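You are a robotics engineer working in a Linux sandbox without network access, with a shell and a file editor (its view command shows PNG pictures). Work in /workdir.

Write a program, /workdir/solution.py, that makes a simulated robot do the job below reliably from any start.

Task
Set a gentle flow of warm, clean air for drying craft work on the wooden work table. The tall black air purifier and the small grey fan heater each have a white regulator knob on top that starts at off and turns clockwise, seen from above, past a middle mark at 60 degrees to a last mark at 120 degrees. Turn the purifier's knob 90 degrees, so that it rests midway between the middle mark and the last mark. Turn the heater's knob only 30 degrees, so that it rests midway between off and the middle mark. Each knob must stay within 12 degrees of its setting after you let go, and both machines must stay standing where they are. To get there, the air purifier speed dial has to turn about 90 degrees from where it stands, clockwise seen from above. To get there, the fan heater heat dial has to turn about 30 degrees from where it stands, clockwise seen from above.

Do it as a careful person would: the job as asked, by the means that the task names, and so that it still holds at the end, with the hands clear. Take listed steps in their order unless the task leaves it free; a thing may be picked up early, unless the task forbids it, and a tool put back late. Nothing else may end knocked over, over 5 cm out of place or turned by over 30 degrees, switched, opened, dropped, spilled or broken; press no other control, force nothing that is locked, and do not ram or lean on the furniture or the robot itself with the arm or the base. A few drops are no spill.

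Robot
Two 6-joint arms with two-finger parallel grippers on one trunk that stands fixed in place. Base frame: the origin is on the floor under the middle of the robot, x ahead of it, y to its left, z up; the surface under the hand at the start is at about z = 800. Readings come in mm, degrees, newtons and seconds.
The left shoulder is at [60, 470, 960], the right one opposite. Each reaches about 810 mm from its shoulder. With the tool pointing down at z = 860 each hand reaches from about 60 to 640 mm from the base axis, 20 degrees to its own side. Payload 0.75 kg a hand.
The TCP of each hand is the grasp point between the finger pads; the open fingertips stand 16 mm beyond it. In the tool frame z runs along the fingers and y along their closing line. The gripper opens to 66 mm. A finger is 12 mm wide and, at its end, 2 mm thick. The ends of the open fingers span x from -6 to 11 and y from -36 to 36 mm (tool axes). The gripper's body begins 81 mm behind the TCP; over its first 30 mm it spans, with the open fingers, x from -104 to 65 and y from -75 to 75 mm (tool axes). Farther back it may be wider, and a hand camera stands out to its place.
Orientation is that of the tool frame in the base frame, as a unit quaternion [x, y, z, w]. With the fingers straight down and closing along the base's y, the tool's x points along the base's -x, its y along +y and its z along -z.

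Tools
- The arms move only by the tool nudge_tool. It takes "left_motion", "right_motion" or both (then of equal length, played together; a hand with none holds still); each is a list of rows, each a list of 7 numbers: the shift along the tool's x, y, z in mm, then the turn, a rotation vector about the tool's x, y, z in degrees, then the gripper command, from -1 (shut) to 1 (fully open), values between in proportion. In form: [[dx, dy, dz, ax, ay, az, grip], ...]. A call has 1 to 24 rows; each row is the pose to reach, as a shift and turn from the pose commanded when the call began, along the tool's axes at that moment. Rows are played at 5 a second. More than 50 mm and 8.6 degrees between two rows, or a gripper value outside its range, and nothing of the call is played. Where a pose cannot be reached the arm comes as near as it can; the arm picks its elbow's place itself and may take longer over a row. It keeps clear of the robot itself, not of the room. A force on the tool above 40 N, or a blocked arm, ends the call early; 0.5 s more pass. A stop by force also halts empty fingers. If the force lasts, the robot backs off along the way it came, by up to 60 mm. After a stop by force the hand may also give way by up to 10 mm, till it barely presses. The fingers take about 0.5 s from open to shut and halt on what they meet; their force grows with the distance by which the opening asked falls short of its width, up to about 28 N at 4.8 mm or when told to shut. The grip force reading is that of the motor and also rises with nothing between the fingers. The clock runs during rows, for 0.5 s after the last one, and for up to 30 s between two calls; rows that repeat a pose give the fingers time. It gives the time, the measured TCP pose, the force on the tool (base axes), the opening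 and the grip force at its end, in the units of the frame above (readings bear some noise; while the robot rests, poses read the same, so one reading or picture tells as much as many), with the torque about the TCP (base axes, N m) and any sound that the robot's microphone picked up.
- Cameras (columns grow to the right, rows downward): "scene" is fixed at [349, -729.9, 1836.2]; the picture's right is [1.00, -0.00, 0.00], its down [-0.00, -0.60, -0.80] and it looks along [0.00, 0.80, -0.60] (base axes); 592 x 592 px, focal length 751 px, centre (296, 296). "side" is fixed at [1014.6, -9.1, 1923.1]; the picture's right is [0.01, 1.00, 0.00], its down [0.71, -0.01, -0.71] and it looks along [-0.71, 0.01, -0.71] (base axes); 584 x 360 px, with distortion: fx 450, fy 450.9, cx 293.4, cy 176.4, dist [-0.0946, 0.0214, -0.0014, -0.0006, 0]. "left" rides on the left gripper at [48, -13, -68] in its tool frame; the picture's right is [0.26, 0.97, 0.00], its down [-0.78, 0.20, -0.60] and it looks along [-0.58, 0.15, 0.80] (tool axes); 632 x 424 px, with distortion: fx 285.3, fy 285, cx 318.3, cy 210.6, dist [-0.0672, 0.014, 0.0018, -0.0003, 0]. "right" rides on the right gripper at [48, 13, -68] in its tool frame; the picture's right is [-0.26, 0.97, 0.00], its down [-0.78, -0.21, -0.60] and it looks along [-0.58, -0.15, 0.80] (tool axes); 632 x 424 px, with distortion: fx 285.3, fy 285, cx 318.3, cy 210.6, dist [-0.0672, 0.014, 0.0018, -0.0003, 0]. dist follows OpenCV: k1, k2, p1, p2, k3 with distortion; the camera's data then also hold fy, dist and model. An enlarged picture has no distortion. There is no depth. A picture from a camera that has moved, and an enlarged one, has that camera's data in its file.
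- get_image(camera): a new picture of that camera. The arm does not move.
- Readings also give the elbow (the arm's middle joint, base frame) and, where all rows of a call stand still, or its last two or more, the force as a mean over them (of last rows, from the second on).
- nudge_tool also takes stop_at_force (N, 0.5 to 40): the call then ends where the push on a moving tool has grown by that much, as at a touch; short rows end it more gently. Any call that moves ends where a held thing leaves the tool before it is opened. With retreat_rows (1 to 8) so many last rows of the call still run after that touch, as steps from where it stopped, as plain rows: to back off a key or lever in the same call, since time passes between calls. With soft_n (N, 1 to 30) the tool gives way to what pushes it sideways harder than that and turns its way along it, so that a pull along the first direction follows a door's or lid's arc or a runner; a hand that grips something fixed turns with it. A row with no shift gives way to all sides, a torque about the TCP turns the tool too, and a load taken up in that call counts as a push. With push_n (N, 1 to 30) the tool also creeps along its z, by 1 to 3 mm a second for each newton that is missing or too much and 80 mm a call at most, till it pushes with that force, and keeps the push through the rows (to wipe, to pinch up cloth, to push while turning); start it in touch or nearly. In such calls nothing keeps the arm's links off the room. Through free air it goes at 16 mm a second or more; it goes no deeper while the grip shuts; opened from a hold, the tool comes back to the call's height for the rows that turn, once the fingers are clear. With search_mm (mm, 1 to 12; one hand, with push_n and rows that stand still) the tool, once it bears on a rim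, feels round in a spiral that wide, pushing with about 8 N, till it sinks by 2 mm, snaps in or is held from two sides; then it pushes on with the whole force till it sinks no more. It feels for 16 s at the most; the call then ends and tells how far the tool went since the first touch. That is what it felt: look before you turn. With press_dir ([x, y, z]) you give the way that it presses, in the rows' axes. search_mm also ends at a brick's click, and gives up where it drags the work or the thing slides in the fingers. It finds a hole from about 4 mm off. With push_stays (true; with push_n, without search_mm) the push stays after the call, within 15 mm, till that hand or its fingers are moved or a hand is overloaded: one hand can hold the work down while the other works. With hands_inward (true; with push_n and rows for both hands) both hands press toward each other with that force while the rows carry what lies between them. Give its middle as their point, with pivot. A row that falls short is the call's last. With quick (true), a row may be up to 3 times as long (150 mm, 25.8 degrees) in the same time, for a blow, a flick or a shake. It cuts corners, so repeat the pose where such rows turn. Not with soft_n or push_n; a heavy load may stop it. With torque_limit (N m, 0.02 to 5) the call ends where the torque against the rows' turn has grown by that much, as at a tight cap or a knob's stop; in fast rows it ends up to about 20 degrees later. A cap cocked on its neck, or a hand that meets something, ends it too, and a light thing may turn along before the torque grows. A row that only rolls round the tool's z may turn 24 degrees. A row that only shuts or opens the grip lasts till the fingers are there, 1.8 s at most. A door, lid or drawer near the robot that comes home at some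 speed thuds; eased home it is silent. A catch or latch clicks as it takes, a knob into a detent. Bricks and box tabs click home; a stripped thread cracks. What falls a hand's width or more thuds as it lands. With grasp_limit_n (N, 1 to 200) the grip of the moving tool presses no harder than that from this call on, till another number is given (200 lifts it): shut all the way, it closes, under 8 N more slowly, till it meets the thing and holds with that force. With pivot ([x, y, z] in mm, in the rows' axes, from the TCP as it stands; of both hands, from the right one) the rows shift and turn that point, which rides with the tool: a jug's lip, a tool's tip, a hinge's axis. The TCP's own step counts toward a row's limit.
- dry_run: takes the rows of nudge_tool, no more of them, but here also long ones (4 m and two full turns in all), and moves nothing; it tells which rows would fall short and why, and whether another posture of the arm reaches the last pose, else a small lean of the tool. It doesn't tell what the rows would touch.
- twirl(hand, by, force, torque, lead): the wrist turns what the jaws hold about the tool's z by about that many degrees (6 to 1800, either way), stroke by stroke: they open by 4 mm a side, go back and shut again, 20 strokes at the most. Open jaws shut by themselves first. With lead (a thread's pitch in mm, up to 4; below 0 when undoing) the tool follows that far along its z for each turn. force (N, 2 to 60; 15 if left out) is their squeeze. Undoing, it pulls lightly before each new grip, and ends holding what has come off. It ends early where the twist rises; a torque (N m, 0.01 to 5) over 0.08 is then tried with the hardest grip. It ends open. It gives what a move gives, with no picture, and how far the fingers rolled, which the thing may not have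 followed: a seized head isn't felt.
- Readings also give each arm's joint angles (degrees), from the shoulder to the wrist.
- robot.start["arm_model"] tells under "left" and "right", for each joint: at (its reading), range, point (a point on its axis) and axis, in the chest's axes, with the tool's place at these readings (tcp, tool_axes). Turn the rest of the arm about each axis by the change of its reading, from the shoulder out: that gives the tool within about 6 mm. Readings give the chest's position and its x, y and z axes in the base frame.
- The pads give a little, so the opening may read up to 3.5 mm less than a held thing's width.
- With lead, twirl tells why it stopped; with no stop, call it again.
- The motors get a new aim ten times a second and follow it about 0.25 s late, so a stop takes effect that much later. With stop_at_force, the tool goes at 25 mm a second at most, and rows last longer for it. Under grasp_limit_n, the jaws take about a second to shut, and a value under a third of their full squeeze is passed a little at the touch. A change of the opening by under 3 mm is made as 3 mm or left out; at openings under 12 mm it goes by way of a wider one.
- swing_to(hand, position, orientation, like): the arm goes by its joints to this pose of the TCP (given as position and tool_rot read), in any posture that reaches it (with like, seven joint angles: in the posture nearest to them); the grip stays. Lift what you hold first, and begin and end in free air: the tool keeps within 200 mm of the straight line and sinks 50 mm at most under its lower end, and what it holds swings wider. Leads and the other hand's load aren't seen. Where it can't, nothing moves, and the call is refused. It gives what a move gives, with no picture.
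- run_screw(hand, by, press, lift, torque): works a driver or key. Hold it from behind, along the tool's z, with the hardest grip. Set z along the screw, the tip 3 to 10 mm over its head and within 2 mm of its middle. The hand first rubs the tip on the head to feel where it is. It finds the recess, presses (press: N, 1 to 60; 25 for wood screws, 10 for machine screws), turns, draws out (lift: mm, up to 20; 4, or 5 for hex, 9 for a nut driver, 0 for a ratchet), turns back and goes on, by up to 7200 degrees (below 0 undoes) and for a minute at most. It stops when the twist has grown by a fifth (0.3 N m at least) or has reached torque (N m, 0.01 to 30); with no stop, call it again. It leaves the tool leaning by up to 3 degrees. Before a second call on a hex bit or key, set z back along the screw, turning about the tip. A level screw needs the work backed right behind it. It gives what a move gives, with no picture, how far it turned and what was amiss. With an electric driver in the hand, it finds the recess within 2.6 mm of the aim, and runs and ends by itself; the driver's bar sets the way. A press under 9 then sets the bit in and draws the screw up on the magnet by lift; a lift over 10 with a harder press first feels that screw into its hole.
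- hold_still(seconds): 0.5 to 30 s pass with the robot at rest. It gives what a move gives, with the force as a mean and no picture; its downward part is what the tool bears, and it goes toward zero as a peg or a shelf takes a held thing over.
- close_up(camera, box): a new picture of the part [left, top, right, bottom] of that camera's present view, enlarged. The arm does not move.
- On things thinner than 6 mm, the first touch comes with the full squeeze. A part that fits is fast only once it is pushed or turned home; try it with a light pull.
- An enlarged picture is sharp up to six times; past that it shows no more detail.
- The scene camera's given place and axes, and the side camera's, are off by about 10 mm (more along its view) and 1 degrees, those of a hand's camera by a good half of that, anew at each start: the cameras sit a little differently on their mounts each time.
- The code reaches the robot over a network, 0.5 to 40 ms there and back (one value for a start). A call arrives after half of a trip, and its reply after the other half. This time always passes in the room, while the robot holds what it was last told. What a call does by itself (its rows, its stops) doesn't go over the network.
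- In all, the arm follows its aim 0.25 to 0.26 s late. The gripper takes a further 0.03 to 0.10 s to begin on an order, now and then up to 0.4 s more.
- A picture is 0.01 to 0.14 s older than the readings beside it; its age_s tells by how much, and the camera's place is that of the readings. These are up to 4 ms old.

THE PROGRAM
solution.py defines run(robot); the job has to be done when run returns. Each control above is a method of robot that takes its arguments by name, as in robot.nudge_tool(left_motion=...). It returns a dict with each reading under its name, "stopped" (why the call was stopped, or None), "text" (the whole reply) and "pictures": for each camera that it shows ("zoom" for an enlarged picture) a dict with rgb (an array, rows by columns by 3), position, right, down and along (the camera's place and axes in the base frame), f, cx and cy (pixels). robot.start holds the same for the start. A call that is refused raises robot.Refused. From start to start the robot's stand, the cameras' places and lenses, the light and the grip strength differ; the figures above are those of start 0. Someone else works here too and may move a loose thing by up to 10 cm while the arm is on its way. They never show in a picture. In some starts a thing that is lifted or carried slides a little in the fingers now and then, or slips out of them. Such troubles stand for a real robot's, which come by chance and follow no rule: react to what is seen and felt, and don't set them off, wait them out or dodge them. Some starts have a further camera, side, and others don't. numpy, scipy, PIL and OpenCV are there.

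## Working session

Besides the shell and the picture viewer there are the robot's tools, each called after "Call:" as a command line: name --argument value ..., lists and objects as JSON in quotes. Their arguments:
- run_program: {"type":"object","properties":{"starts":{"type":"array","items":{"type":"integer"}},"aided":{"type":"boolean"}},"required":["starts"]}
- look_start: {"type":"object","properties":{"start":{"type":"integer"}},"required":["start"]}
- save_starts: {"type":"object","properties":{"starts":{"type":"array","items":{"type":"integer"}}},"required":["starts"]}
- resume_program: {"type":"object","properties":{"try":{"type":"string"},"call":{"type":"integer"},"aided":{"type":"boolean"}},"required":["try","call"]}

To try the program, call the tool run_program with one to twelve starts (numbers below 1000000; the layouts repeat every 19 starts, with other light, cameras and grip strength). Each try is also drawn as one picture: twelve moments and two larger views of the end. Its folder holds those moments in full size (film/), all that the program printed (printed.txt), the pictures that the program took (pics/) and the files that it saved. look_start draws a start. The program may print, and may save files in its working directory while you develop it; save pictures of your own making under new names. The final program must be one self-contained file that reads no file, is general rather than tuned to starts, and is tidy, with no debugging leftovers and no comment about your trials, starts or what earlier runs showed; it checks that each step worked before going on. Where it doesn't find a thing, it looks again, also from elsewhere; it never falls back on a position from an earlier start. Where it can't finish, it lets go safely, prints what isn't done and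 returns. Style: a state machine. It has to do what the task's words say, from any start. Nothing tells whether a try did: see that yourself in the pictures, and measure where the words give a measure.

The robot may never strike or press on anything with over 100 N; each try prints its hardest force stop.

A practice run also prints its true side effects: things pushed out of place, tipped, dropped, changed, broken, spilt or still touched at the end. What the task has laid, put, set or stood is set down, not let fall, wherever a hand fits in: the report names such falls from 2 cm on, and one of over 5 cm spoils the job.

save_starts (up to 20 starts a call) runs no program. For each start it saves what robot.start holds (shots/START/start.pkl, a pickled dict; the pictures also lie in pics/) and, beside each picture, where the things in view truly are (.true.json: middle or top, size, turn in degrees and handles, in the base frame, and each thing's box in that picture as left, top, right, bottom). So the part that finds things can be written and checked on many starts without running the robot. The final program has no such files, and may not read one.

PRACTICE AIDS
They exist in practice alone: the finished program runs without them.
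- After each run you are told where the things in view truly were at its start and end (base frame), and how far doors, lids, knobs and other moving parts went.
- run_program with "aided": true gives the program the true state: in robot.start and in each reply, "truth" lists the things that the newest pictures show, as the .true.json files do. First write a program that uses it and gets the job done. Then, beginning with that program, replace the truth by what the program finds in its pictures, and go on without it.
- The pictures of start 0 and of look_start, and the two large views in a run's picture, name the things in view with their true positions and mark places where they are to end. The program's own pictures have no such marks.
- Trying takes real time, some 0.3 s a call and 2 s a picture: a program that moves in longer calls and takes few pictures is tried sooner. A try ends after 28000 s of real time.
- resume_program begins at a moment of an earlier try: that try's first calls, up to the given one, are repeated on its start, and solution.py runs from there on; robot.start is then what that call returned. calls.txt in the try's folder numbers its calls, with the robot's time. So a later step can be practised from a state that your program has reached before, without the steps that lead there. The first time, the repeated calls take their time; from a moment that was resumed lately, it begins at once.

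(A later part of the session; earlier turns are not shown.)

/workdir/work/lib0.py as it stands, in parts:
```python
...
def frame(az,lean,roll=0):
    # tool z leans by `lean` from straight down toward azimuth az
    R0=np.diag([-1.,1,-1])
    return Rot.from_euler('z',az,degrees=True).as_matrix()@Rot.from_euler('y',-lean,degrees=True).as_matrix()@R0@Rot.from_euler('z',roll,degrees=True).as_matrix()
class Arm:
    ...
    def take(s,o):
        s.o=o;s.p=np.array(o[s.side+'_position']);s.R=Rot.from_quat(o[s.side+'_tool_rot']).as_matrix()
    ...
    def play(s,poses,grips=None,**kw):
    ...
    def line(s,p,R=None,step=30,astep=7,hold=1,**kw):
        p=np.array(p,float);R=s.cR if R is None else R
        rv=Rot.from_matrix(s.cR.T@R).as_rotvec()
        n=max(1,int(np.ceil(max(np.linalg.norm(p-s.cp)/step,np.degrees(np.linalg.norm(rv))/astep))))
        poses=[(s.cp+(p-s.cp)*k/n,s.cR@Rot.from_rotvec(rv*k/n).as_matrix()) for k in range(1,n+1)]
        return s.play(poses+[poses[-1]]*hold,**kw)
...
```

View /workdir/work/a.png

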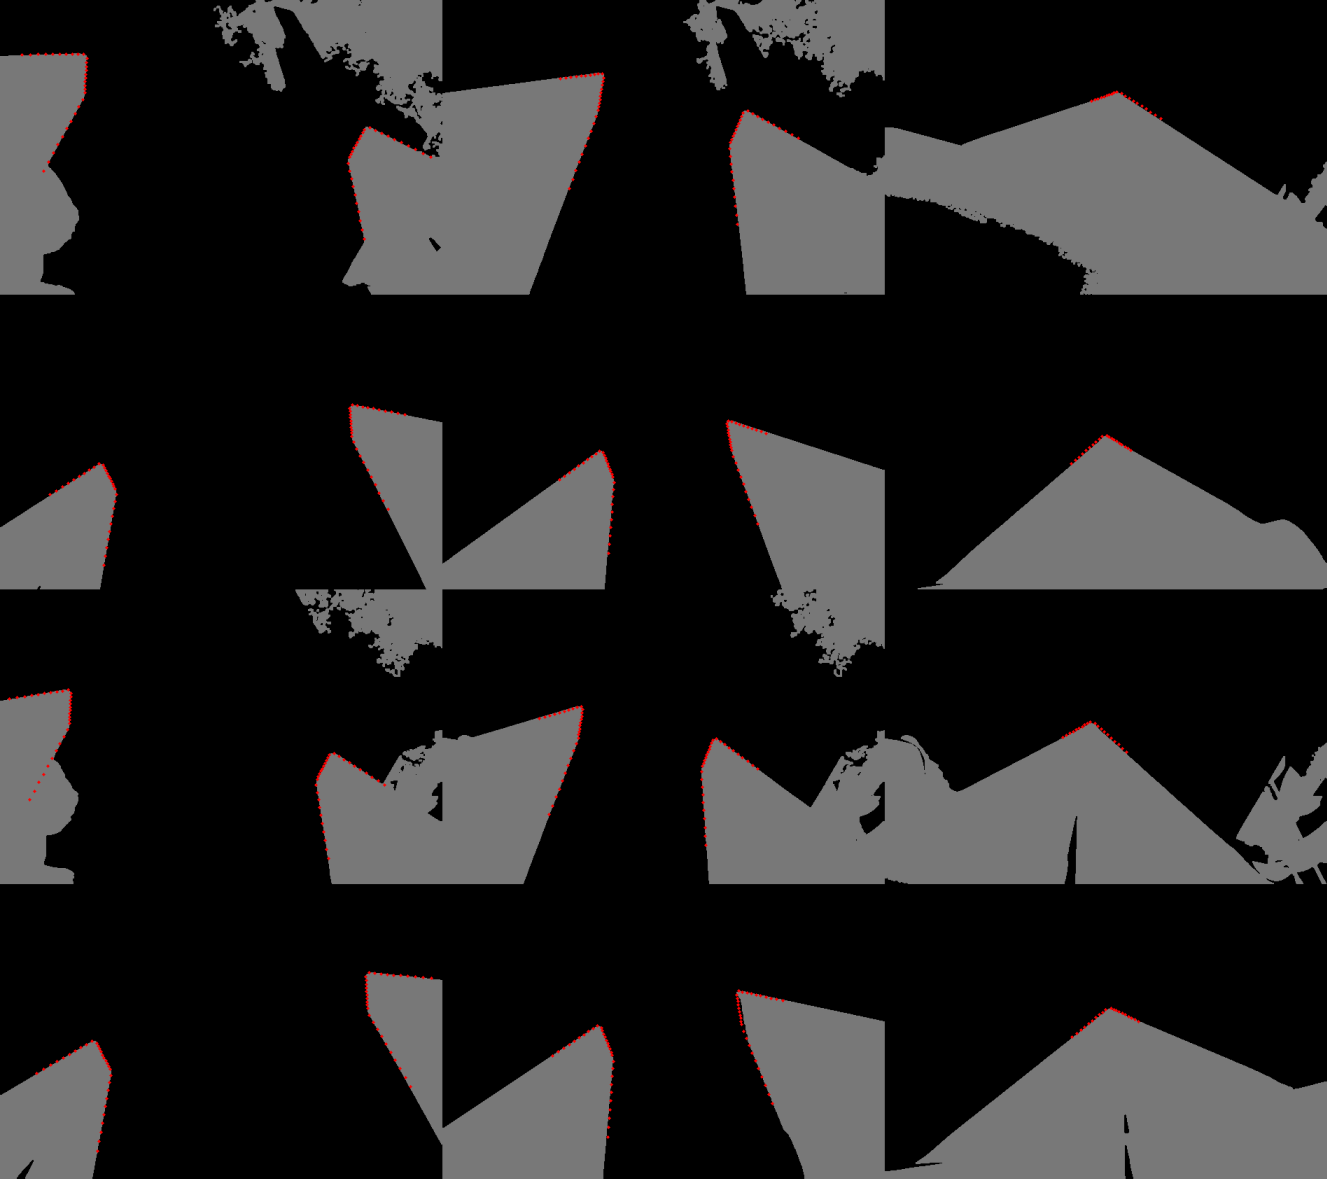

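```bash
cd /workdir; cat > work/e3.py <<'E'
def run(robot):
    st=robot.start
    K={('p' if 'purifier' in t['name'] else 'h'):np.array(t['pivot']) for t in st['truth'] if 'dial' in t['name']}
    a=Arm(robot,'left');k=K['p'];d=k-[60,470,960];az=np.degrees(np.arctan2(d[1],d[0]));u=np.array([np.cos(np.radians(az)),np.sin(np.radians(az)),0]);v=np.cross([0,0,1],u);B=np.array([u,v,[0,0,1]])
    a.line(a.cp+[0,0,120],frame(0,30))
    R=frame(az,58);p0=k-u*40+[0,0,55]-R[:,2]*16
    log=[]
    def rep(tag):
        log.append((tag,a.cp.copy(),a.cR.copy(),{k:v for k,v in a.o.items() if k not in('pictures','truth','text')}))
        print(tag,f"t={a.o['t']:.1f}",'cmd',B@(a.cp-p0),'read',B@(a.p-p0),'dR',B@Rot.from_matrix(a.R@a.cR.T).as_rotvec(degrees=True),'F',B@a.o['left_ft_force'])
    def wait(ts):
        for t in ts:
            a.take(robot.hold_still(seconds=t));rep('  wait')
    a.line(p0,R,step=20,hold=0);rep('arr');wait([.5,1,2,4,8])
    for ax in range(3):
        for s in(2,4,6,8,10,8,6,4,2,0,-2,-4):
            a.line(p0+B[ax]*s,hold=0);rep(f'ax{ax}')
        wait([1,4])
        a.line(p0,hold=0);rep(f'ax{ax}')
    pickle.dump(log,open('e3.pkl','wb'))
E
cat work/lib0.py work/e3.py > solution.py
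```

```text
(no output)
```

Call:
run_program --starts '[1]' --aided true

```text
start 1: the program ran to its end; ended at 72 s after 52 calls; force stops 0; side effects: none; picture: runs/004_start1/film.png
truly, at the start (base frame, mm): air purifier speed dial middle [650.0, 200.0, 1204.0], turned to 0.0 degrees (shut 0.0, open 120.0); fan heater heat dial middle [620.0, -165.0, 1034.0], turned to 0.0 degrees (shut 0.0, open 120.0)
truly, at the end (base frame, mm): air purifier speed dial middle [650.0, 200.0, 1204.0], turned to 0.0 degrees (shut 0.0, open 120.0); fan heater heat dial middle [620.0, -165.0, 1034.0], turned to 0.0 degrees (shut 0.0, open 120.0); air purifier middle [650.0, 200.0, 1011.0], turned -90.0 degrees; pencil middle [866.0, 195.0, 895.0], turned 90.0 degrees; pencil middle [866.0, 285.0, 895.0], turned 90.0 degrees
truly, parts that move: air purifier speed dial turns from 0 (shut) to 120 (open) degrees: 0 at the start, 0 to 0 on the way, 0 at the end; fan heater heat dial turns from 0 (shut) to 120 (open) degrees: 0 at the start, 0 to 0 on the way, 0 at the end
0. 10.  0.] read [ 2.88  8.15 -7.08] dR [0.11 0.96 0.22] F [-13.02  -1.12 -11.1 ]
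ax1 t=44.8 cmd [-0.  8.  0.] read [ 2.85  8.46 -6.78] dR [0.12 0.91 0.19] F [-19.81   0.28 -16.9 ]
ax1 t=45.6 cmd [0. 6. 0.] read [ 2.93  7.07 -6.78] dR [0.17 0.92 0.1 ] F [-8.67  1.64 -6.6 ]
ax1 t=46.3 cmd [0. 4. 0.] read [ 2.41  4.85 -5.08] dR [0.2  0.82 0.11] F [-20.9    1.21 -18.1 ]
ax1 t=47.0 cmd [-0.  2.  0.] read [ 2.42  2.66 -5.08] dR [0.29 0.84 0.16] F [-6.03  1.64 -4.  ]
ax1 t=47.8 cmd [0. 0. 0.] read [ 2.27  0.83 -4.88] dR [0.29 0.84 0.16] F [-7.18  0.78 -5.6 ]
ax1 t=48.5 cmd [ 0. -2.  0.] read [ 2.52 -0.92 -4.88] dR [0.29 0.84 0.16] F [-9.17  1.52 -6.4 ]
ax1 t=49.3 cmd [-0. -4.  0.] read [ 2.46 -2.71 -4.78] dR [0.29 0.84 0.16] F [-9.69  1.94 -7.8 ]
  wait t=50.8 cmd [-0. -4.  0.] read [ 2.55 -2.89 -4.68] dR [0.29 0.84 0.16] F [-10.45   0.72  -6.1 ]
  wait t=55.4 cmd [-0. -4.  0.] read [ 2.58 -3.21 -4.58] dR [0.29 0.84 0.16] F [-6.95  1.   -3.9 ]
ax1 t=56.1 cmd [0. 0. 0.] read [ 2.69 -1.29 -4.58] dR [0.2  0.82 0.11] F [ 2.14 -0.34  3.6 ]
ax2 t=56.9 cmd [0. 0. 2.] read [ 0.94 -1.32 -0.58] dR [0.22 0.46 0.22] F [-23.61  -0.8  -19.1 ]
ax2 t=57.6 cmd [0. 0. 4.] read [-0.03 -1.11  2.22] dR [0.23 0.41 0.2 ] F [-25.08  -0.48 -19.2 ]
ax2 t=58.3 cmd [0. 0. 6.] read [-0.61 -1.04  4.92] dR [0.23 0.41 0.2 ] F [-25.35  -0.6  -19.8 ]
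ax2 t=59.1 cmd [0. 0. 8.] read [-0.29 -0.78  6.22] dR [0.19 0.4  0.05] F [-24.75  -0.22 -19.6 ]
ax2 t=59.8 cmd [ 0.  0. 10.] read [-0.32 -0.47  8.02] dR [0.2  0.56 0.21] F [-25.48  -0.55 -20.3 ]
ax2 t=60.6 cmd [0. 0. 8.] read [-0.32 -0.47  8.02] dR [0.2  0.56 0.21] F [-7.02 -1.23 -2.5 ]
ax2 t=61.3 cmd [0. 0. 6.] read [ 2.85 -0.44  0.32] dR [0.21 0.98 0.27] F [14.57 -0.59 13.4 ]
ax2 t=62.1 cmd [0. 0. 4.] read [ 5.36 -0.4  -6.88] dR [0.15 1.5  0.17] F [18.87 -1.59 14.6 ]
ax2 t=62.8 cmd [0. 0. 2.] read [  6.47  -0.66 -11.08] dR [0.25 1.78 0.12] F [22.16  0.35 16.6 ]
ax2 t=63.5 cmd [0. 0. 0.] read [  9.74  -0.59 -21.28] dR [0.22 2.4  0.16] F [29.49 -0.03 17.6 ]
ax2 t=64.3 cmd [ 0.  0. -2.] read [  9.29  -0.8  -23.48] dR [0.18 2.55 0.17] F [30.22  0.3  17.6 ]
ax2 t=65.0 cmd [ 0.  0. -4.] read [  9.69  -0.72 -26.08] dR [0.18 2.55 0.17] F [29.21 -0.16 17.3 ]
  wait t=66.6 cmd [ 0.  0. -4.] read [  8.93  -0.74 -25.88] dR [0.22 2.4  0.16] F [27.02 -0.17 15.9 ]
  wait t=71.1 cmd [ 0.  0. -4.] read [  8.66  -0.87 -25.28] dR [0.24 2.3  0.17] F [21.75  0.06 11.5 ]
ax2 t=71.9 cmd [0. 0. 0.] read [  5.58  -0.63 -14.68] dR [0.28 1.63 0.11] F [-11.31   0.21 -14.  ]
```

```bash
cd /workdir; cut -c1-130 runs/004_start1/printed.txt | head -27; python3 -c "
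import pickle,numpy as np
L=pickle.load(open('runs/004_start1/e3.pkl','rb'))
for t,cp,cR,o in L[-16:]: print(t,o['t'],o['left_joint angles'])
"
```

```text
arr t=6.4 cmd [-0.  0.  0.] read [-0.94  2.33 -1.28] dR [0.17 0.61 0.48] F [-22.66   0.74 -19.4 ]
  wait t=7.5 cmd [-0.  0.  0.] read [-0.38  1.82 -1.38] dR [0.21 0.46 0.47] F [-22.35   0.77 -17.6 ]
  wait t=9.0 cmd [-0.  0.  0.] read [-0.3   1.63 -1.18] dR [0.16 0.45 0.32] F [-20.73   0.85 -15.4 ]
  wait t=11.5 cmd [-0.  0.  0.] read [-0.17  1.36 -0.98] dR [0.16 0.45 0.32] F [-17.42   0.82 -12.6 ]
  wait t=16.1 cmd [-0.  0.  0.] read [ 0.1   1.49 -0.68] dR [0.16 0.45 0.32] F [-13.18   0.68  -8.4 ]
  wait t=24.6 cmd [-0.  0.  0.] read [ 0.57  0.93 -1.28] dR [0.22 0.46 0.22] F [-8.42 -0.11 -4.4 ]
ax0 t=25.3 cmd [2. 0. 0.] read [ 1.24  0.69 -1.08] dR [0.18 0.4  0.3 ] F [-24.7    0.14 -19.3 ]
ax0 t=26.1 cmd [ 4. -0.  0.] read [ 2.94  0.81 -1.48] dR [0.18 0.4  0.3 ] F [-25.1    0.06 -19.8 ]
ax0 t=26.8 cmd [ 6. -0.  0.] read [ 5.85  0.71 -1.48] dR [0.14 0.55 0.31] F [-25.62   0.48 -20.1 ]
ax0 t=27.6 cmd [ 8. -0.  0.] read [ 7.5   0.69 -1.88] dR [0.14 0.55 0.31] F [-25.1    0.06 -19.8 ]
ax0 t=28.3 cmd [10. -0.  0.] read [ 9.97  0.83 -1.98] dR [0.14 0.55 0.31] F [-25.44   0.56 -19.9 ]
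ax0 t=29.1 cmd [ 8. -0.  0.] read [10.32  0.78 -1.58] dR [0.18 0.4  0.3 ] F [-3.1  -0.43 -0.6 ]
ax0 t=29.8 cmd [ 6. -0.  0.] read [11.92  0.41 -9.48] dR [0.13 1.33 0.26] F [17.53  0.87 14.4 ]
ax0 t=30.6 cmd [ 4. -0.  0.] read [ 13.36   0.63 -17.48] dR [0.21 2.19 0.28] F [27.28  0.72 17.4 ]
ax0 t=31.3 cmd [2. 0. 0.] read [ 13.54   0.49 -21.28] dR [0.13 2.54 0.27] F [30.64 -0.39 18.5 ]
ax0 t=32.0 cmd [0. 0. 0.] read [ 10.85   0.35 -21.48] dR [0.15 2.44 0.28] F [30.11 -0.19 19.2 ]
ax0 t=32.8 cmd [-2. -0.  0.] read [  9.33   0.54 -22.38] dR [0.13 2.54 0.27] F [29.56 -0.44 16.9 ]
ax0 t=33.5 cmd [-4.  0.  0.] read [  6.38   0.51 -21.88] dR [0.16 2.39 0.26] F [29.65 -0.4  18.7 ]
  wait t=35.1 cmd [-4.  0.  0.] read [  6.2    0.43 -21.88] dR [0.16 2.39 0.26] F [26.88  0.86 16.1 ]
  wait t=39.6 cmd [-4.  0.  0.] read [  5.74   0.22 -21.08] dR [0.14 2.28 0.12] F [20.9 -0.  11.5]
ax0 t=40.4 cmd [0. 0. 0.] read [  3.72   0.06 -10.58] dR [0.21 1.25 0.17] F [-15.92   0.41 -15.1 ]
ax1 t=41.1 cmd [-0.  2.  0.] read [ 3.23  0.17 -8.68] dR [0.24 1.09 0.16] F [-17.54  -1.32 -16.8 ]
ax1 t=41.8 cmd [0. 4. 0.] read [ 3.27  2.5  -8.18] dR [0.16 0.97 0.12] F [-18.98  -0.11 -17.3 ]
ax1 t=42.6 cmd [0. 6. 0.] read [ 2.97  4.12 -6.98] dR [0.16 0.97 0.12] F [-20.06  -1.81 -17.3 ]
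ax1 t=43.3 cmd [-0.  8.  0.] read [ 3.08  6.04 -7.18] dR [0.11 0.96 0.22] F [ 4.01 -0.59  4.2 ]
ax1 t=44.1 cmd [ 0. 10.  0.] read [ 2.88  8.15 -7.08] dR [0.11 0.96 0.22] F [-13.02  -1.12 -11.1 ]
ax1 t=44.8 cmd [-0.  8.  0.] read [ 2.85  8.46 -6.78] dR [0.12 0.91 0.19] F [-19.81   0.28 -16.9 ]
ax1 56.1 [24.9, 21.7, 0.0, 39.7, -0.6, 61.4, 0.3]
ax2 56.9 [24.9, 21.7, 0.0, 39.0, -0.6, 61.9, 0.3]
ax2 57.6 [24.9, 21.8, 0.0, 38.4, -0.6, 62.3, 0.3]
ax2 58.3 [24.9, 22.1, 0.0, 37.2, -0.6, 63.2, 0.3]
ax2 59.1 [24.8, 22.5, 0.0, 36.3, -0.5, 63.7, 0.2]
ax2 59.8 [24.8, 23.1, 0.0, 34.9, -0.5, 64.6, 0.2]
ax2 60.6 [24.8, 23.1, 0.0, 34.8, -0.5, 64.6, 0.2]
ax2 61.3 [24.8, 23.2, 0.0, 36.2, -0.5, 63.7, 0.2]
ax2 62.1 [24.8, 23.2, 0.0, 37.4, -0.5, 62.9, 0.2]
ax2 62.8 [24.8, 23.2, 0.0, 38.2, -0.5, 62.5, 0.2]
ax2 63.5 [24.8, 23.2, 0.0, 39.9, -0.5, 61.4, 0.2]
ax2 64.3 [24.8, 22.8, 0.0, 41.0, -0.5, 60.8, 0.2]
ax2 65.0 [24.8, 22.4, 0.0, 42.1, -0.5, 60.0, 0.2]
  wait 66.6 [24.8, 22.2, 0.0, 42.5, -0.5, 59.8, 0.2]
  wait 71.1 [24.8, 22.0, 0.0, 42.6, -0.5, 59.7, 0.2]
ax2 71.9 [24.8, 22.0, 0.0, 40.9, -0.5, 60.8, 0.2]
```

```bash
cd /workdir; cat > work/kin.py <<'E'
import numpy as np
from scipy.spatial.transform import Rotation as Rot
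class Kin:
    def __init__(s,start,side):
        m=start['arm_model'][side];C=np.array(start['chest axes']).T;c=np.array(start['chest position'])
        s.idx=[i for i,r in enumerate(m['range']) if r[1]>r[0]]
        s.q0=np.array(m['at'])[s.idx];s.pt=np.array(m['point'])[s.idx]@C.T+c
        ax=np.array(m['axis'])[s.idx]@C.T;s.ax=ax/np.linalg.norm(ax,axis=1)[:,None]
        s.p0=C@m['tcp']+c;s.R0=Rot.from_matrix(C@np.array(m['tool_axes']).T).as_matrix()
    def fk(s,q):
        R=np.eye(3);t=np.zeros(3);A=[];P=[]
        for a,p,d in zip(s.ax,s.pt,np.radians(q-s.q0)):
            A.append(R@a);P.append(R@p+t)
            Q=Rot.from_rotvec(a*d).as_matrix();t=t+R@(p-Q@p);R=R@Q
        p=R@s.p0+t;A=np.array(A)
        return p,R@s.R0,np.vstack([np.cross(A,p-np.array(P)).T*np.pi/180,A.T])
    def ik(s,p,R,q):
        q=np.array(q,float)
        for _ in range(50):
            a,B,J=s.fk(q);e=np.r_[p-a,Rot.from_matrix(R@B.T).as_rotvec(degrees=True)]
            if np.abs(e).max()<1e-3:break
            d=np.linalg.solve(J.T@J+1e-3*np.eye(6),J.T@e);q+=d*min(1,10/np.abs(d).max())
        return q
E
python3 -c "
import pickle,numpy as np,sys
sys.path.insert(0,'work')
from kin import *
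np.set_printoptions(precision=2,suppress=True,linewidth=200)
k=Kin(pickle.load(open('shots/1/start.pkl','rb')),'left')
L=pickle.load(open('runs/004_start1/e3.pkl','rb'))
for t,cp,cR,o in L:
    q=np.array(o['left_joint angles'])[k.idx]
    qr=k.ik(np.array(o['left_position']),Rot.from_quat(o['left_tool_rot']).as_matrix(),q)
    qc=k.ik(cp,cR,q)
    print(t,o['t'],'qc',qc[[0,1,2,4]],'lag',qc-q,'ik-read',(qr-q)[[1,2]],'fkerr',k.fk(q)[0]-o['left_position'])
"
```

```text
arr 6.4 qc [24.58 20.72 40.88 60.44] lag [ 0.08 -0.18  0.38  0.51 -0.76 -0.26] ik-read [-0.01  0.  ] fkerr [ 0.19 -0.07  0.1 ]
  wait 7.5 qc [24.58 20.72 40.88 60.44] lag [ 0.08 -0.38  0.68  0.51 -0.76 -0.26] ik-read [-0.22  0.43] fkerr [0.65 0.28 0.38]
  wait 9.0 qc [24.58 20.72 40.88 60.44] lag [ 0.08 -0.38  0.78  0.41 -0.86 -0.26] ik-read [-0.17  0.41] fkerr [0.3  0.31 0.64]
  wait 11.5 qc [24.58 20.72 40.88 60.44] lag [-0.02 -0.48  0.88  0.41 -0.86 -0.26] ik-read [-0.19  0.34] fkerr [ 0.28 -0.52  0.15]
  wait 16.1 qc [24.58 20.72 40.88 60.44] lag [-0.02 -0.48  0.98  0.41 -0.86 -0.26] ik-read [-0.04  0.13] fkerr [-0.08 -0.5   0.6 ]
  wait 24.6 qc [24.58 20.72 40.88 60.44] lag [-0.02 -0.68  1.08  0.41 -0.96 -0.26] ik-read [-0.18  0.26] fkerr [ 0.43 -0.12 -0.42]
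ax0 25.3 qc [24.58 21.4  39.79 60.86] lag [-0.02 -0.2   0.39  0.41 -0.64 -0.26] ik-read [-0.19  0.35] fkerr [0.45 0.14 0.02]
ax0 26.1 qc [24.58 22.1  38.64 61.31] lag [-0.02 -0.    0.04  0.41 -0.39 -0.26] ik-read [-0.18  0.4 ] fkerr [0.36 0.05 0.63]
ax0 26.8 qc [24.58 22.82 37.45 61.78] lag [-0.02 -0.48  0.75  0.41 -0.82 -0.26] ik-read [-0.13  0.13] fkerr [ 0.61  0.06 -0.35]
ax0 27.6 qc [24.58 23.57 36.2  62.28] lag [-0.02 -0.13  0.1   0.41 -0.42 -0.26] ik-read [ 0.01 -0.08] fkerr [0.4  0.17 0.03]
ax0 28.3 qc [24.58 24.36 34.88 62.81] lag [-0.02 -0.34  0.48  0.41 -0.59 -0.26] ik-read [-0.03  0.03] fkerr [0.36 0.04 0.19]
ax0 29.1 qc [24.58 23.57 36.2  62.27] lag [-0.12 -1.23  2.2   0.41 -1.33 -0.26] ik-read [-0.11  0.41] fkerr [-0.55 -0.64  1.12]
ax0 29.8 qc [24.58 22.82 37.45 61.77] lag [-0.12 -2.08  2.25  0.41 -1.53 -0.26] ik-read [-0.07  0.12] fkerr [-0.04 -0.48 -0.08]
ax0 30.6 qc [24.58 22.1  38.64 61.31] lag [-0.12 -2.8   2.24  0.41 -1.59 -0.26] ik-read [-0.07  0.11] fkerr [-0.05 -0.72  0.12]
ax0 31.3 qc [24.58 21.4  39.79 60.86] lag [-0.12 -3.2   2.29  0.41 -1.64 -0.26] ik-read [-0.01  0.03] fkerr [-0.24 -0.48  0.02]
ax0 32.0 qc [24.58 20.72 40.88 60.44] lag [-0.12 -2.78  1.48  0.41 -1.06 -0.26] ik-read [-0.05  0.13] fkerr [ 0.02 -0.46  0.47]
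ax0 32.8 qc [24.58 20.07 41.94 60.04] lag [-0.12 -2.83  1.44  0.41 -1.06 -0.26] ik-read [-0.01  0.09] fkerr [-0.19 -0.57  0.56]
ax0 33.5 qc [24.58 19.43 42.96 59.67] lag [-0.12 -2.47  0.86  0.41 -0.73 -0.26] ik-read [-0.09  0.23] fkerr [-0.09 -0.59  0.48]
  wait 35.1 qc [24.58 19.43 42.96 59.67] lag [-0.12 -2.37  0.66  0.41 -0.73 -0.26] ik-read [-0.05  0.12] fkerr [-0.27 -0.41  0.02]
  wait 39.6 qc [24.58 19.43 42.96 59.67] lag [-0.12 -2.27  0.56  0.41 -0.63 -0.26] ik-read [-0.09  0.15] fkerr [ 0.01 -0.31 -0.21]
ax0 40.4 qc [24.58 20.72 40.88 60.44] lag [-0.12 -0.88  0.08  0.41 -0.36 -0.26] ik-read [-0.08  0.28] fkerr [-0.03 -0.12  1.01]
ax1 41.1 qc [24.31 20.72 40.88 60.44] lag [-0.39 -0.88  0.38  0.67 -0.56 -0.43] ik-read [-0.08  0.28] fkerr [-0.12 -0.19  0.79]
ax1 41.8 qc [24.04 20.73 40.87 60.45] lag [-0.36 -0.87  0.37  0.64 -0.55 -0.4 ] ik-read [-0.12  0.31] fkerr [-0.2  -0.27  0.29]
ax1 42.6 qc [23.77 20.74 40.86 60.46] lag [-0.33 -0.86  0.56  0.6  -0.64 -0.47] ik-read [-0.    0.06] fkerr [0.04 0.28 0.31]
ax1 43.3 qc [23.5  20.75 40.84 60.47] lag [-0.4  -0.95  0.64  0.56 -0.63 -0.45] ik-read [-0.11  0.22] fkerr [ 0.03 -0.54  0.22]
ax1 44.1 qc [23.23 20.76 40.82 60.48] lag [-0.37 -0.84  0.52  0.62 -0.62 -0.42] ik-read [-0.05  0.16] fkerr [-0.06 -0.05  0.42]
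ax1 44.8 qc [23.5  20.75 40.84 60.47] lag [-0.   -0.95  0.64  0.26 -0.63 -0.15] ik-read [-0.17  0.26] fkerr [ 0.55  0.15 -0.17]
ax1 45.6 qc [23.77 20.74 40.86 60.46] lag [-0.03 -0.96  0.66  0.3  -0.74 -0.07] ik-read [-0.13  0.19] fkerr [-0.02 -0.51 -0.47]
ax1 46.3 qc [24.04 20.73 40.87 60.45] lag [-0.06 -0.97  0.97  0.34 -0.85 -0.  ] ik-read [-0.12  0.17] fkerr [ 0.14 -0.58 -0.21]
ax1 47.0 qc [24.31 20.72 40.88 60.44] lag [-0.09 -0.98  0.98  0.37 -0.86 -0.03] ik-read [-0.1   0.12] fkerr [ 0.13 -0.6  -0.21]
ax1 47.8 qc [24.58 20.72 40.88 60.44] lag [-0.02 -0.98  1.08  0.31 -0.86 -0.06] ik-read [-0.12  0.2 ] fkerr [ 0.37 -0.32  0.35]
ax1 48.5 qc [24.84 20.72 40.88 60.44] lag [-0.06 -0.98  1.08  0.35 -0.86  0.01] ik-read [-0.03  0.06] fkerr [-0.06 -0.63  0.35]
ax1 49.3 qc [25.11 20.73 40.87 60.45] lag [ 0.01 -0.97  1.07  0.29 -0.85  0.09] ik-read [-0.03  0.04] fkerr [ 0.12 -0.37  0.26]
  wait 50.8 qc [25.11 20.73 40.87 60.45] lag [ 0.01 -0.97  1.07  0.29 -0.85 -0.01] ik-read [ 0.02 -0.06] fkerr [ 0.12 -0.17  0.16]
  wait 55.4 qc [25.11 20.73 40.87 60.45] lag [ 0.01 -0.97  1.17  0.29 -0.95 -0.01] ik-read [ 0.05 -0.03] fkerr [-0.    0.24  0.52]
ax1 56.1 qc [24.58 20.72 40.88 60.44] lag [-0.32 -0.98  1.18  0.61 -0.96 -0.36] ik-read [ 0.06 -0.03] fkerr [-0.28 -0.12  0.51]
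ax2 56.9 qc [24.58 21.09 39.85 61.11] lag [-0.32 -0.61  0.85  0.61 -0.79 -0.36] ik-read [-0.22  0.48] fkerr [ 0.05 -0.22  0.31]
ax2 57.6 qc [24.58 21.48 38.77 61.79] lag [-0.32 -0.32  0.37  0.61 -0.51 -0.36] ik-read [-0.17  0.27] fkerr [ 0.26 -0.54 -0.21]
ax2 58.3 qc [24.58 21.9  37.65 62.5 ] lag [-0.32 -0.2   0.45  0.61 -0.7  -0.36] ik-read [-0.12  0.29] fkerr [-0.17 -0.39  0.28]
ax2 59.1 qc [24.58 22.34 36.48 63.23] lag [-0.22 -0.16  0.18  0.51 -0.47 -0.26] ik-read [-0.13  0.26] fkerr [ 0.13 -0.01  0.05]
ax2 59.8 qc [24.58 22.81 35.25 63.99] lag [-0.22 -0.29  0.35  0.51 -0.61 -0.26] ik-read [-0.09  0.08] fkerr [ 0.28 -0.41 -0.27]
ax2 60.6 qc [24.58 22.34 36.48 63.23] lag [-0.22 -0.76  1.68  0.51 -1.37 -0.26] ik-read [-0.09  0.18] fkerr [ 0.2  -0.37  0.47]
ax2 61.3 qc [24.58 21.9  37.65 62.5 ] lag [-0.22 -1.3   1.45  0.51 -1.2  -0.26] ik-read [-0.17  0.19] fkerr [ 0.37 -0.51 -0.6 ]
ax2 62.1 qc [24.58 21.48 38.77 61.79] lag [-0.22 -1.72  1.37  0.51 -1.11 -0.26] ik-read [-0.1   0.13] fkerr [ 0.23 -0.52 -0.01]
ax2 62.8 qc [24.58 21.09 39.85 61.11] lag [-0.22 -2.11  1.65  0.51 -1.39 -0.26] ik-read [-0.17  0.19] fkerr [ 0.47 -0.35 -0.63]
ax2 63.5 qc [24.58 20.72 40.88 60.44] lag [-0.22 -2.48  0.98  0.51 -0.96 -0.26] ik-read [-0.15  0.27] fkerr [ 0.16 -0.31 -0.04]
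ax2 64.3 qc [24.58 20.37 41.88 59.8 ] lag [-0.22 -2.43  0.88  0.51 -1.   -0.26] ik-read [-0.1   0.12] fkerr [ 0.36 -0.18 -0.21]
ax2 65.0 qc [24.58 20.04 42.84 59.17] lag [-0.22 -2.36  0.74  0.51 -0.83 -0.26] ik-read [0.01 0.04] fkerr [-0.03 -0.1   0.57]
  wait 66.6 qc [24.58 20.04 42.84 59.17] lag [-0.22 -2.16  0.34  0.51 -0.63 -0.26] ik-read [-0.17  0.31] fkerr [ 0.27 -0.22  0.01]
  wait 71.1 qc [24.58 20.04 42.85 59.16] lag [-0.22 -1.96  0.25  0.51 -0.54 -0.26] ik-read [-0.07  0.31] fkerr [-0.08  0.08  1.05]
ax2 71.9 qc [24.58 20.72 40.88 60.44] lag [-0.22 -1.28 -0.02  0.51 -0.36 -0.26] ik-read [-0.12  0.25] fkerr [ 0.11 -0.24  0.17]
```

```bash
cd /workdir; python3 -c "
import pickle,numpy as np,sys
sys.path.insert(0,'work')
from kin import *
np.set_printoptions(precision=2,suppress=True,linewidth=200)
k=Kin(pickle.load(open('shots/1/start.pkl','rb')),'left')
L=pickle.load(open('runs/004_start1/e3.pkl','rb'))
for t,cp,cR,o in L[:19]+L[35:]:
    q=np.array(o['left_joint angles'])[k.idx]
    qc=k.ik(cp,cR,q);J=k.fk(q)[2]
    tau=J[:3].T@o['left_ft_force']*180/np.pi/1000+J[3:].T@o['left_wrist_torque']
    print(t,o['t'],'q',q[[1,2,4]],'lag',(qc-q)[[1,2,4]],'tau',-tau)
"
```

```text
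arr 6.4 q [20.9 40.5 61.2] lag [-0.18  0.38 -0.76] tau [ 0.56 -4.44 -7.16  0.19 -5.31 -0.01]
  wait 7.5 q [21.1 40.2 61.2] lag [-0.38  0.68 -0.76] tau [ 0.55 -3.5  -6.39  0.18 -4.98  0.  ]
  wait 9.0 q [21.1 40.1 61.3] lag [-0.38  0.78 -0.86] tau [ 0.58 -2.68 -5.52  0.18 -4.47 -0.  ]
  wait 11.5 q [21.2 40.  61.3] lag [-0.48  0.88 -0.86] tau [ 0.53 -2.07 -4.5   0.17 -3.71  0.01]
  wait 16.1 q [21.2 39.9 61.3] lag [-0.48  0.98 -0.86] tau [ 0.47 -0.9  -2.93  0.14 -2.63 -0.03]
  wait 24.6 q [21.4 39.8 61.4] lag [-0.68  1.08 -0.96] tau [-0.03 -0.04 -1.48 -0.03 -1.54 -0.04]
ax0 25.3 q [21.6 39.4 61.5] lag [-0.2   0.39 -0.64] tau [ 0.13 -3.78 -6.93  0.02 -5.46 -0.02]
ax0 26.1 q [22.1 38.6 61.7] lag [-0.    0.04 -0.39] tau [ 0.04 -4.02 -7.11 -0.04 -5.61 -0.03]
ax0 26.8 q [23.3 36.7 62.6] lag [-0.48  0.75 -0.82] tau [ 0.29 -4.15 -7.12  0.06 -5.74  0.01]
ax0 27.6 q [23.7 36.1 62.7] lag [-0.13  0.1  -0.42] tau [ 0.09 -4.1  -6.93  0.05 -5.59  0.01]
ax0 28.3 q [24.7 34.4 63.4] lag [-0.34  0.48 -0.59] tau [ 0.37 -4.12 -6.85  0.09 -5.65 -0.01]
ax0 29.1 q [24.8 34.  63.6] lag [-1.23  2.2  -1.33] tau [-0.18  0.64 -0.02 -0.02 -0.35 -0.03]
ax0 29.8 q [24.9 35.2 63.3] lag [-2.08  2.25 -1.53] tau [0.52 3.25 4.98 0.16 3.86 0.  ]
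ax0 30.6 q [24.9 36.4 62.9] lag [-2.8   2.24 -1.59] tau [ 0.46  2.51  6.11  0.12  5.46 -0.04]
ax0 31.3 q [24.6 37.5 62.5] lag [-3.2   2.29 -1.64] tau [-0.17  2.34  6.63 -0.01  6.03 -0.02]
ax0 32.0 q [23.5 39.4 61.5] lag [-2.78  1.48 -1.06] tau [-0.09  2.87  7.09 -0.04  6.08 -0.04]
ax0 32.8 q [22.9 40.5 61.1] lag [-2.83  1.44 -1.06] tau [-0.23  1.62  6.21 -0.06  5.65 -0.02]
ax0 33.5 q [21.9 42.1 60.4] lag [-2.47  0.86 -0.73] tau [-0.24  2.62  7.09 -0.09  5.95 -0.03]
  wait 35.1 q [21.8 42.3 60.4] lag [-2.37  0.66 -0.73] tau [ 0.49  1.87  6.08  0.07  5.26 -0.05]
ax1 56.1 q [21.7 39.7 61.4] lag [-0.98  1.18 -0.96] tau [-0.13  1.56  1.51  0.06  0.87  0.04]
ax2 56.9 q [21.7 39.  61.9] lag [-0.61  0.85 -0.79] tau [-0.45 -3.98 -6.86 -0.11 -5.33 -0.  ]
ax2 57.6 q [21.8 38.4 62.3] lag [-0.32  0.37 -0.51] tau [-0.25 -3.54 -6.77 -0.02 -5.51  0.02]
ax2 58.3 q [22.1 37.2 63.2] lag [-0.2   0.45 -0.7 ] tau [-0.34 -3.71 -6.86 -0.08 -5.63  0.  ]
ax2 59.1 q [22.5 36.3 63.7] lag [-0.16  0.18 -0.47] tau [-0.08 -3.79 -6.76  0.02 -5.58  0.01]
ax2 59.8 q [23.1 34.9 64.6] lag [-0.29  0.35 -0.61] tau [-0.34 -3.94 -6.88 -0.09 -5.76  0.02]
ax2 60.6 q [23.1 34.8 64.6] lag [-0.76  1.68 -1.37] tau [-0.73  0.51 -0.84 -0.17 -1.32  0.04]
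ax2 61.3 q [23.2 36.2 63.7] lag [-1.3   1.45 -1.2 ] tau [-0.34  3.28  4.64 -0.11  3.4  -0.02]
ax2 62.1 q [23.2 37.4 62.9] lag [-1.72  1.37 -1.11] tau [-0.92  2.84  5.08 -0.26  4.04 -0.01]
ax2 62.8 q [23.2 38.2 62.5] lag [-2.11  1.65 -1.39] tau [0.17 3.23 5.95 0.03 4.76 0.02]
ax2 63.5 q [23.2 39.9 61.4] lag [-2.48  0.98 -0.96] tau [ 0.01  2.12  6.52 -0.01  5.81 -0.04]
ax2 64.3 q [22.8 41.  60.8] lag [-2.43  0.88 -1.  ] tau [ 0.17  1.96  6.61  0.03  5.88 -0.01]
ax2 65.0 q [22.4 42.1 60. ] lag [-2.36  0.74 -0.83] tau [-0.09  2.11  6.62 -0.11  5.71 -0.07]
  wait 66.6 q [22.2 42.5 59.8] lag [-2.16  0.34 -0.63] tau [-0.12  1.86  6.08 -0.05  5.24  0.  ]
  wait 71.1 q [22.  42.6 59.7] lag [-1.96  0.25 -0.54] tau [ 0.03  0.73  4.37 -0.01  4.05 -0.01]
ax2 71.9 q [22.  40.9 60.8] lag [-1.28 -0.02 -0.36] tau [ 0.09 -4.79 -5.33  0.03 -3.14  0.04]
```

```bash
cd /workdir; cat > work/e4.py <<'E'
def run(robot):
    st=robot.start
    K={('p' if 'purifier' in t['name'] else 'h'):np.array(t['pivot']) for t in st['truth'] if 'dial' in t['name']}
    a=Arm(robot,'left');k=K['p'];d=k-[60,470,960];az=np.degrees(np.arctan2(d[1],d[0]));u=np.array([np.cos(np.radians(az)),np.sin(np.radians(az)),0]);v=np.cross([0,0,1],u);B=np.array([u,v,[0,0,1]])
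    kin=Kin(st,'left')
    a.line(a.cp+[0,0,120],frame(0,30))
    R=frame(az,64);p0=k-u*50+[0,0,85]-R[:,2]*16
    log=[]
    a.line(p0,R,step=20,hold=0)
    qr=lambda:np.array(a.o['left_joint angles'])[kin.idx]
    q0=kin.ik(p0,R,qr());print(q0)
    for j,sc in((1,.6),(2,.8),(4,.8),(0,.3),(3,.5)):
        for s in(1,2,3,2,1,0,-1,-2,-3,-4,-3,-2,-1,0):
            q=q0.copy();q[j]+=s*sc
            p,Rr,_=kin.fk(q);a.play([(p,Rr)]*2)
            log.append((j,q,qr(),a.o['t']))
            print(j,f'{s*sc:5.1f}','lag',q-qr(),'F',B@a.o['left_ft_force'])
    pickle.dump(log,open('e4.pkl','wb'))
E
cat work/lib0.py work/kin.py work/e4.py > solution.py
```

```text
(no output)
```

Call:
run_program --starts '[1]' --aided true

```text
start 1: the program ran to its end; ended at 73 s after 72 calls; force stops 0; side effects: none; picture: runs/005_start1/film.png
truly, at the start (base frame, mm): air purifier speed dial middle [650.0, 200.0, 1204.0], turned to 0.0 degrees (shut 0.0, open 120.0); fan heater heat dial middle [620.0, -165.0, 1034.0], turned to 0.0 degrees (shut 0.0, open 120.0)
truly, at the end (base frame, mm): air purifier speed dial middle [650.0, 200.0, 1204.0], turned to 0.0 degrees (shut 0.0, open 120.0); fan heater heat dial middle [620.0, -165.0, 1034.0], turned to 0.0 degrees (shut 0.0, open 120.0); air purifier middle [650.0, 200.0, 1011.0], turned -90.0 degrees
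truly, parts that move: air purifier speed dial turns from 0 (shut) to 120 (open) degrees: 0 at the start, 0 to 0 on the way, 0 at the end; fan heater heat dial turns from 0 (shut) to 120 (open) degrees: 0 at the start, 0 to 0 on the way, 0 at the end
1.27  0.14] F [-7.06  0.29 -4.9 ]
4  -2.4 lag [-0.13 -0.66  0.38  0.31 -1.17  0.14] F [-13.59   0.38 -11.3 ]
4  -3.2 lag [-0.13 -0.66  0.38  0.31 -0.77  0.14] F [ 4.86 -0.53  6.1 ]
4  -2.4 lag [-0.13 -0.66  0.38  0.21 -0.27  0.14] F [5.65 0.39 4.4 ]
4  -1.6 lag [-0.13 -0.66  0.28  0.21 -0.27  0.14] F [-1.09 -0.5  -2.3 ]
4  -0.8 lag [-0.13 -0.66  0.28  0.11 -0.47  0.14] F [-4.55 -2.3  -4.5 ]
4   0.0 lag [-0.13 -0.66  0.28  0.01 -0.67  0.14] F [-13.02   0.09 -13.7 ]
0   0.3 lag [-0.03 -0.76  0.38  0.31 -0.67 -0.16] F [-4.22  0.82 -2.6 ]
0   0.6 lag [-0.03 -0.76  0.58  0.41 -0.67 -0.06] F [-15.86   0.77 -14.6 ]
0   0.9 lag [-0.13 -0.76  0.58  0.31 -0.67 -0.16] F [-2.61 -0.54 -0.4 ]
0   0.6 lag [-0.23 -0.76  0.48  0.51 -0.47 -0.06] F [11.16  0.38 11.5 ]
0   0.3 lag [-0.33 -0.76  0.28  0.41 -0.37 -0.06] F [13.07 -1.17 14.1 ]
0   0.0 lag [-0.23 -0.76  0.28  0.11 -0.37 -0.06] F [-11.5    0.13 -11.1 ]
0  -0.3 lag [-0.33 -0.76  0.28  0.31 -0.37 -0.06] F [ 1.58 -0.82  0.1 ]
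0  -0.6 lag [-0.33 -0.76  0.28  0.11 -0.37  0.14] F [-0.75 -1.   -1.8 ]
0  -0.9 lag [-0.33 -0.76  0.28  0.31 -0.37  0.14] F [-4.51 -0.96 -3.5 ]
0  -1.2 lag [-0.23 -0.76  0.28  0.11 -0.37  0.14] F [-17.    -1.07 -16.1 ]
0  -0.9 lag [-0.03 -0.76  0.48  0.41 -0.47 -0.16] F [-8.18  0.33 -5.6 ]
0  -0.6 lag [-0.03 -0.76  0.18  0.51 -0.17 -0.16] F [10.5   0.85 10.2 ]
0  -0.3 lag [-0.03 -0.76  0.18  0.41 -0.17 -0.16] F [-12.81   0.84 -11.9 ]
0   0.0 lag [ 0.07 -0.76  0.28  0.41 -0.17 -0.16] F [8.1  0.08 9.  ]
3   0.5 lag [-0.03 -0.76  0.28  0.61 -0.27 -0.06] F [-15.3    1.47 -15.2 ]
3   1.0 lag [-0.03 -0.76  0.28  0.41 -0.27 -0.06] F [-8.96 -0.36 -9.3 ]
3   1.5 lag [-0.13 -0.76  0.28  0.51 -0.27 -0.06] F [-4.27 -0.52 -3.7 ]
3   1.0 lag [-0.13 -0.76  0.28 -0.09 -0.27  0.14] F [ 5.79 -0.65  5.9 ]
3   0.5 lag [-0.13 -0.76  1.08  0.41 -0.97  0.04] F [-21.13   1.   -18.8 ]
3   0.0 lag [-0.13 -0.76  1.08 -0.09 -0.97  0.04] F [-15.2   -0.91 -13.3 ]
3  -0.5 lag [-0.13 -0.76  1.08  0.41 -0.97  0.04] F [1.17 0.32 3.1 ]
3  -1.0 lag [-0.13 -0.76  1.08 -0.09 -0.97  0.04] F [ 4.31 -0.78  6.5 ]
3  -1.5 lag [-0.13 -0.76  1.08  0.21 -0.97  0.04] F [-1.59  0.59  1.4 ]
3  -2.0 lag [-0.13 -0.76  1.08 -0.29 -0.97  0.04] F [-9.27 -0.17 -7.8 ]
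3  -1.5 lag [-0.13 -0.76  1.08  0.31 -0.97  0.04] F [-6.64  0.81 -4.5 ]
3  -1.0 lag [-0.23 -0.76  0.78  0.81 -0.57 -0.16] F [10.68  0.93 12.4 ]
3  -0.5 lag [-0.23 -0.76  0.58  0.51 -0.37 -0.16] F [10.84 -0.87 10.1 ]
3   0.0 lag [-0.23 -0.76  0.28  0.41 -0.27  0.04] F [-3.98  1.26 -4.6 ]
```

```bash
cd /workdir; head -44 runs/005_start1/printed.txt
```

```text
[24.57 15.94 46.18  0.01 53.93 -0.06]
1   0.6 lag [ 0.17  0.34 -0.22  0.11  0.23  0.04] F [ 5.04  0.77 10.  ]
1   1.2 lag [ 0.07  0.24 -0.22  0.21 -0.07  0.04] F [-14.97   0.74 -11.2 ]
1   1.8 lag [ 0.07 -0.06 -0.02  0.31 -0.47 -0.06] F [-23.34   0.54 -18.2 ]
1   1.2 lag [-0.13 -0.66  0.18  0.71 -0.57 -0.06] F [-17.61   1.95 -14.8 ]
1   0.6 lag [-0.13 -1.26  0.98  0.51 -1.17 -0.06] F [ 8.67 -0.43  7.  ]
1   0.0 lag [-0.13 -1.86  0.98  0.51 -1.07 -0.06] F [ 6.34 -0.4   2.9 ]
1  -0.6 lag [-0.13 -2.46  0.98  0.51 -1.07 -0.06] F [ 1.96 -0.2  -5.2 ]
1  -1.2 lag [-0.13 -2.86  1.28  0.51 -1.07 -0.06] F [ 7.59 -0.49 -2.2 ]
1  -1.8 lag [-0.13 -2.66  1.28  0.51 -1.27 -0.06] F [14.49 -0.19  6.2 ]
1  -2.4 lag [-0.13 -2.46  1.08  0.51 -0.97 -0.06] F [26.96  0.68 18.5 ]
1  -1.8 lag [-0.13 -1.76  0.18  0.51 -0.17 -0.06] F [21.96 -0.4  17.7 ]
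1  -1.2 lag [-0.13 -1.16  0.08  0.61 -0.07 -0.06] F [ 2.83  1.74 -0.6 ]
1  -0.6 lag [-0.13 -0.56  0.08  0.61 -0.17 -0.16] F [-0.47  0.55 -0.1 ]
1   0.0 lag [-0.13  0.04  0.08  0.61 -0.17 -0.16] F [-10.17   1.07  -6.8 ]
2   0.8 lag [-0.13 -0.16  0.88  0.71 -0.17 -0.16] F [1.53 1.47 5.7 ]
2   1.6 lag [-0.13 -0.16  0.88  0.71 -0.37 -0.16] F [ 3.75 -0.26  7.3 ]
2   2.4 lag [-0.13 -0.26  0.78  0.61 -0.57 -0.16] F [-5.87 -0.16 -2.3 ]
2   1.6 lag [-0.13 -0.26  0.08  0.61 -0.47 -0.16] F [-20.77  -0.27 -16.3 ]
2   0.8 lag [-0.13 -0.26 -0.32  0.61 -0.47 -0.16] F [-17.69   0.92 -14.2 ]
2   0.0 lag [-0.13 -0.36  0.48  0.51 -0.87 -0.16] F [-5.13 -0.81 -0.5 ]
2  -0.8 lag [-0.13 -0.36  0.58  0.51 -0.87 -0.16] F [-21.65   1.64 -17.4 ]
2  -1.6 lag [-0.13 -0.46  0.18  0.61 -0.77 -0.16] F [-18.02  -0.77 -14.  ]
2  -2.4 lag [-0.13 -0.66  1.18  0.11 -1.27  0.04] F [-8.65 -0.33 -4.1 ]
2  -3.2 lag [-0.13 -0.66  0.88  0.01 -0.97  0.04] F [ 1.44 -0.99  3.  ]
2  -2.4 lag [-0.13 -0.66  1.08  0.01 -0.57  0.04] F [ 2.69 -1.08  4.5 ]
2  -1.6 lag [-0.03 -0.66  0.98 -0.19 -0.47  0.14] F [ 7.51 -1.51  9.6 ]
2  -0.8 lag [-0.03 -0.66  0.88 -0.19 -0.67  0.14] F [ 8.21 -0.64 12.  ]
2   0.0 lag [-0.03 -0.66  0.38 -0.09 -0.47  0.24] F [-9.63 -0.34 -9.5 ]
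4   0.8 lag [-0.13 -0.66  0.18  0.61 -0.27 -0.16] F [-3.57  1.56 -5.1 ]
4   1.6 lag [-0.03 -0.66  0.38  0.01 -0.77  0.34] F [-7.68 -0.76 -6.6 ]
4   2.4 lag [-0.03 -0.66  0.38 -0.09 -0.07  0.34] F [ 7.87 -0.14  6.9 ]
4   1.6 lag [-0.13 -0.66  0.48  0.71 -0.97 -0.16] F [-15.92   1.62 -14.8 ]
4   0.8 lag [-0.13 -0.66  0.48  0.21 -0.97  0.14] F [-0.98 -0.01  0.1 ]
4   0.0 lag [-0.13 -0.66  0.38  0.21 -0.97  0.14] F [-5.94  0.25 -4.5 ]
4  -0.8 lag [-0.13 -0.66  0.58  0.21 -1.17  0.14] F [-17.06  -0.22 -14.1 ]
4  -1.6 lag [-0.13 -0.66  0.58  0.21 -1.27  0.14] F [-7.06  0.29 -4.9 ]
4  -2.4 lag [-0.13 -0.66  0.38  0.31 -1.17  0.14] F [-13.59   0.38 -11.3 ]
4  -3.2 lag [-0.13 -0.66  0.38  0.31 -0.77  0.14] F [ 4.86 -0.53  6.1 ]
4  -2.4 lag [-0.13 -0.66  0.38  0.21 -0.27  0.14] F [5.65 0.39 4.4 ]
4  -1.6 lag [-0.13 -0.66  0.28  0.21 -0.27  0.14] F [-1.09 -0.5  -2.3 ]
4  -0.8 lag [-0.13 -0.66  0.28  0.11 -0.47  0.14] F [-4.55 -2.3  -4.5 ]
4   0.0 lag [-0.13 -0.66  0.28  0.01 -0.67  0.14] F [-13.02   0.09 -13.7 ]
0   0.3 lag [-0.03 -0.76  0.38  0.31 -0.67 -0.16] F [-4.22  0.82 -2.6 ]
```

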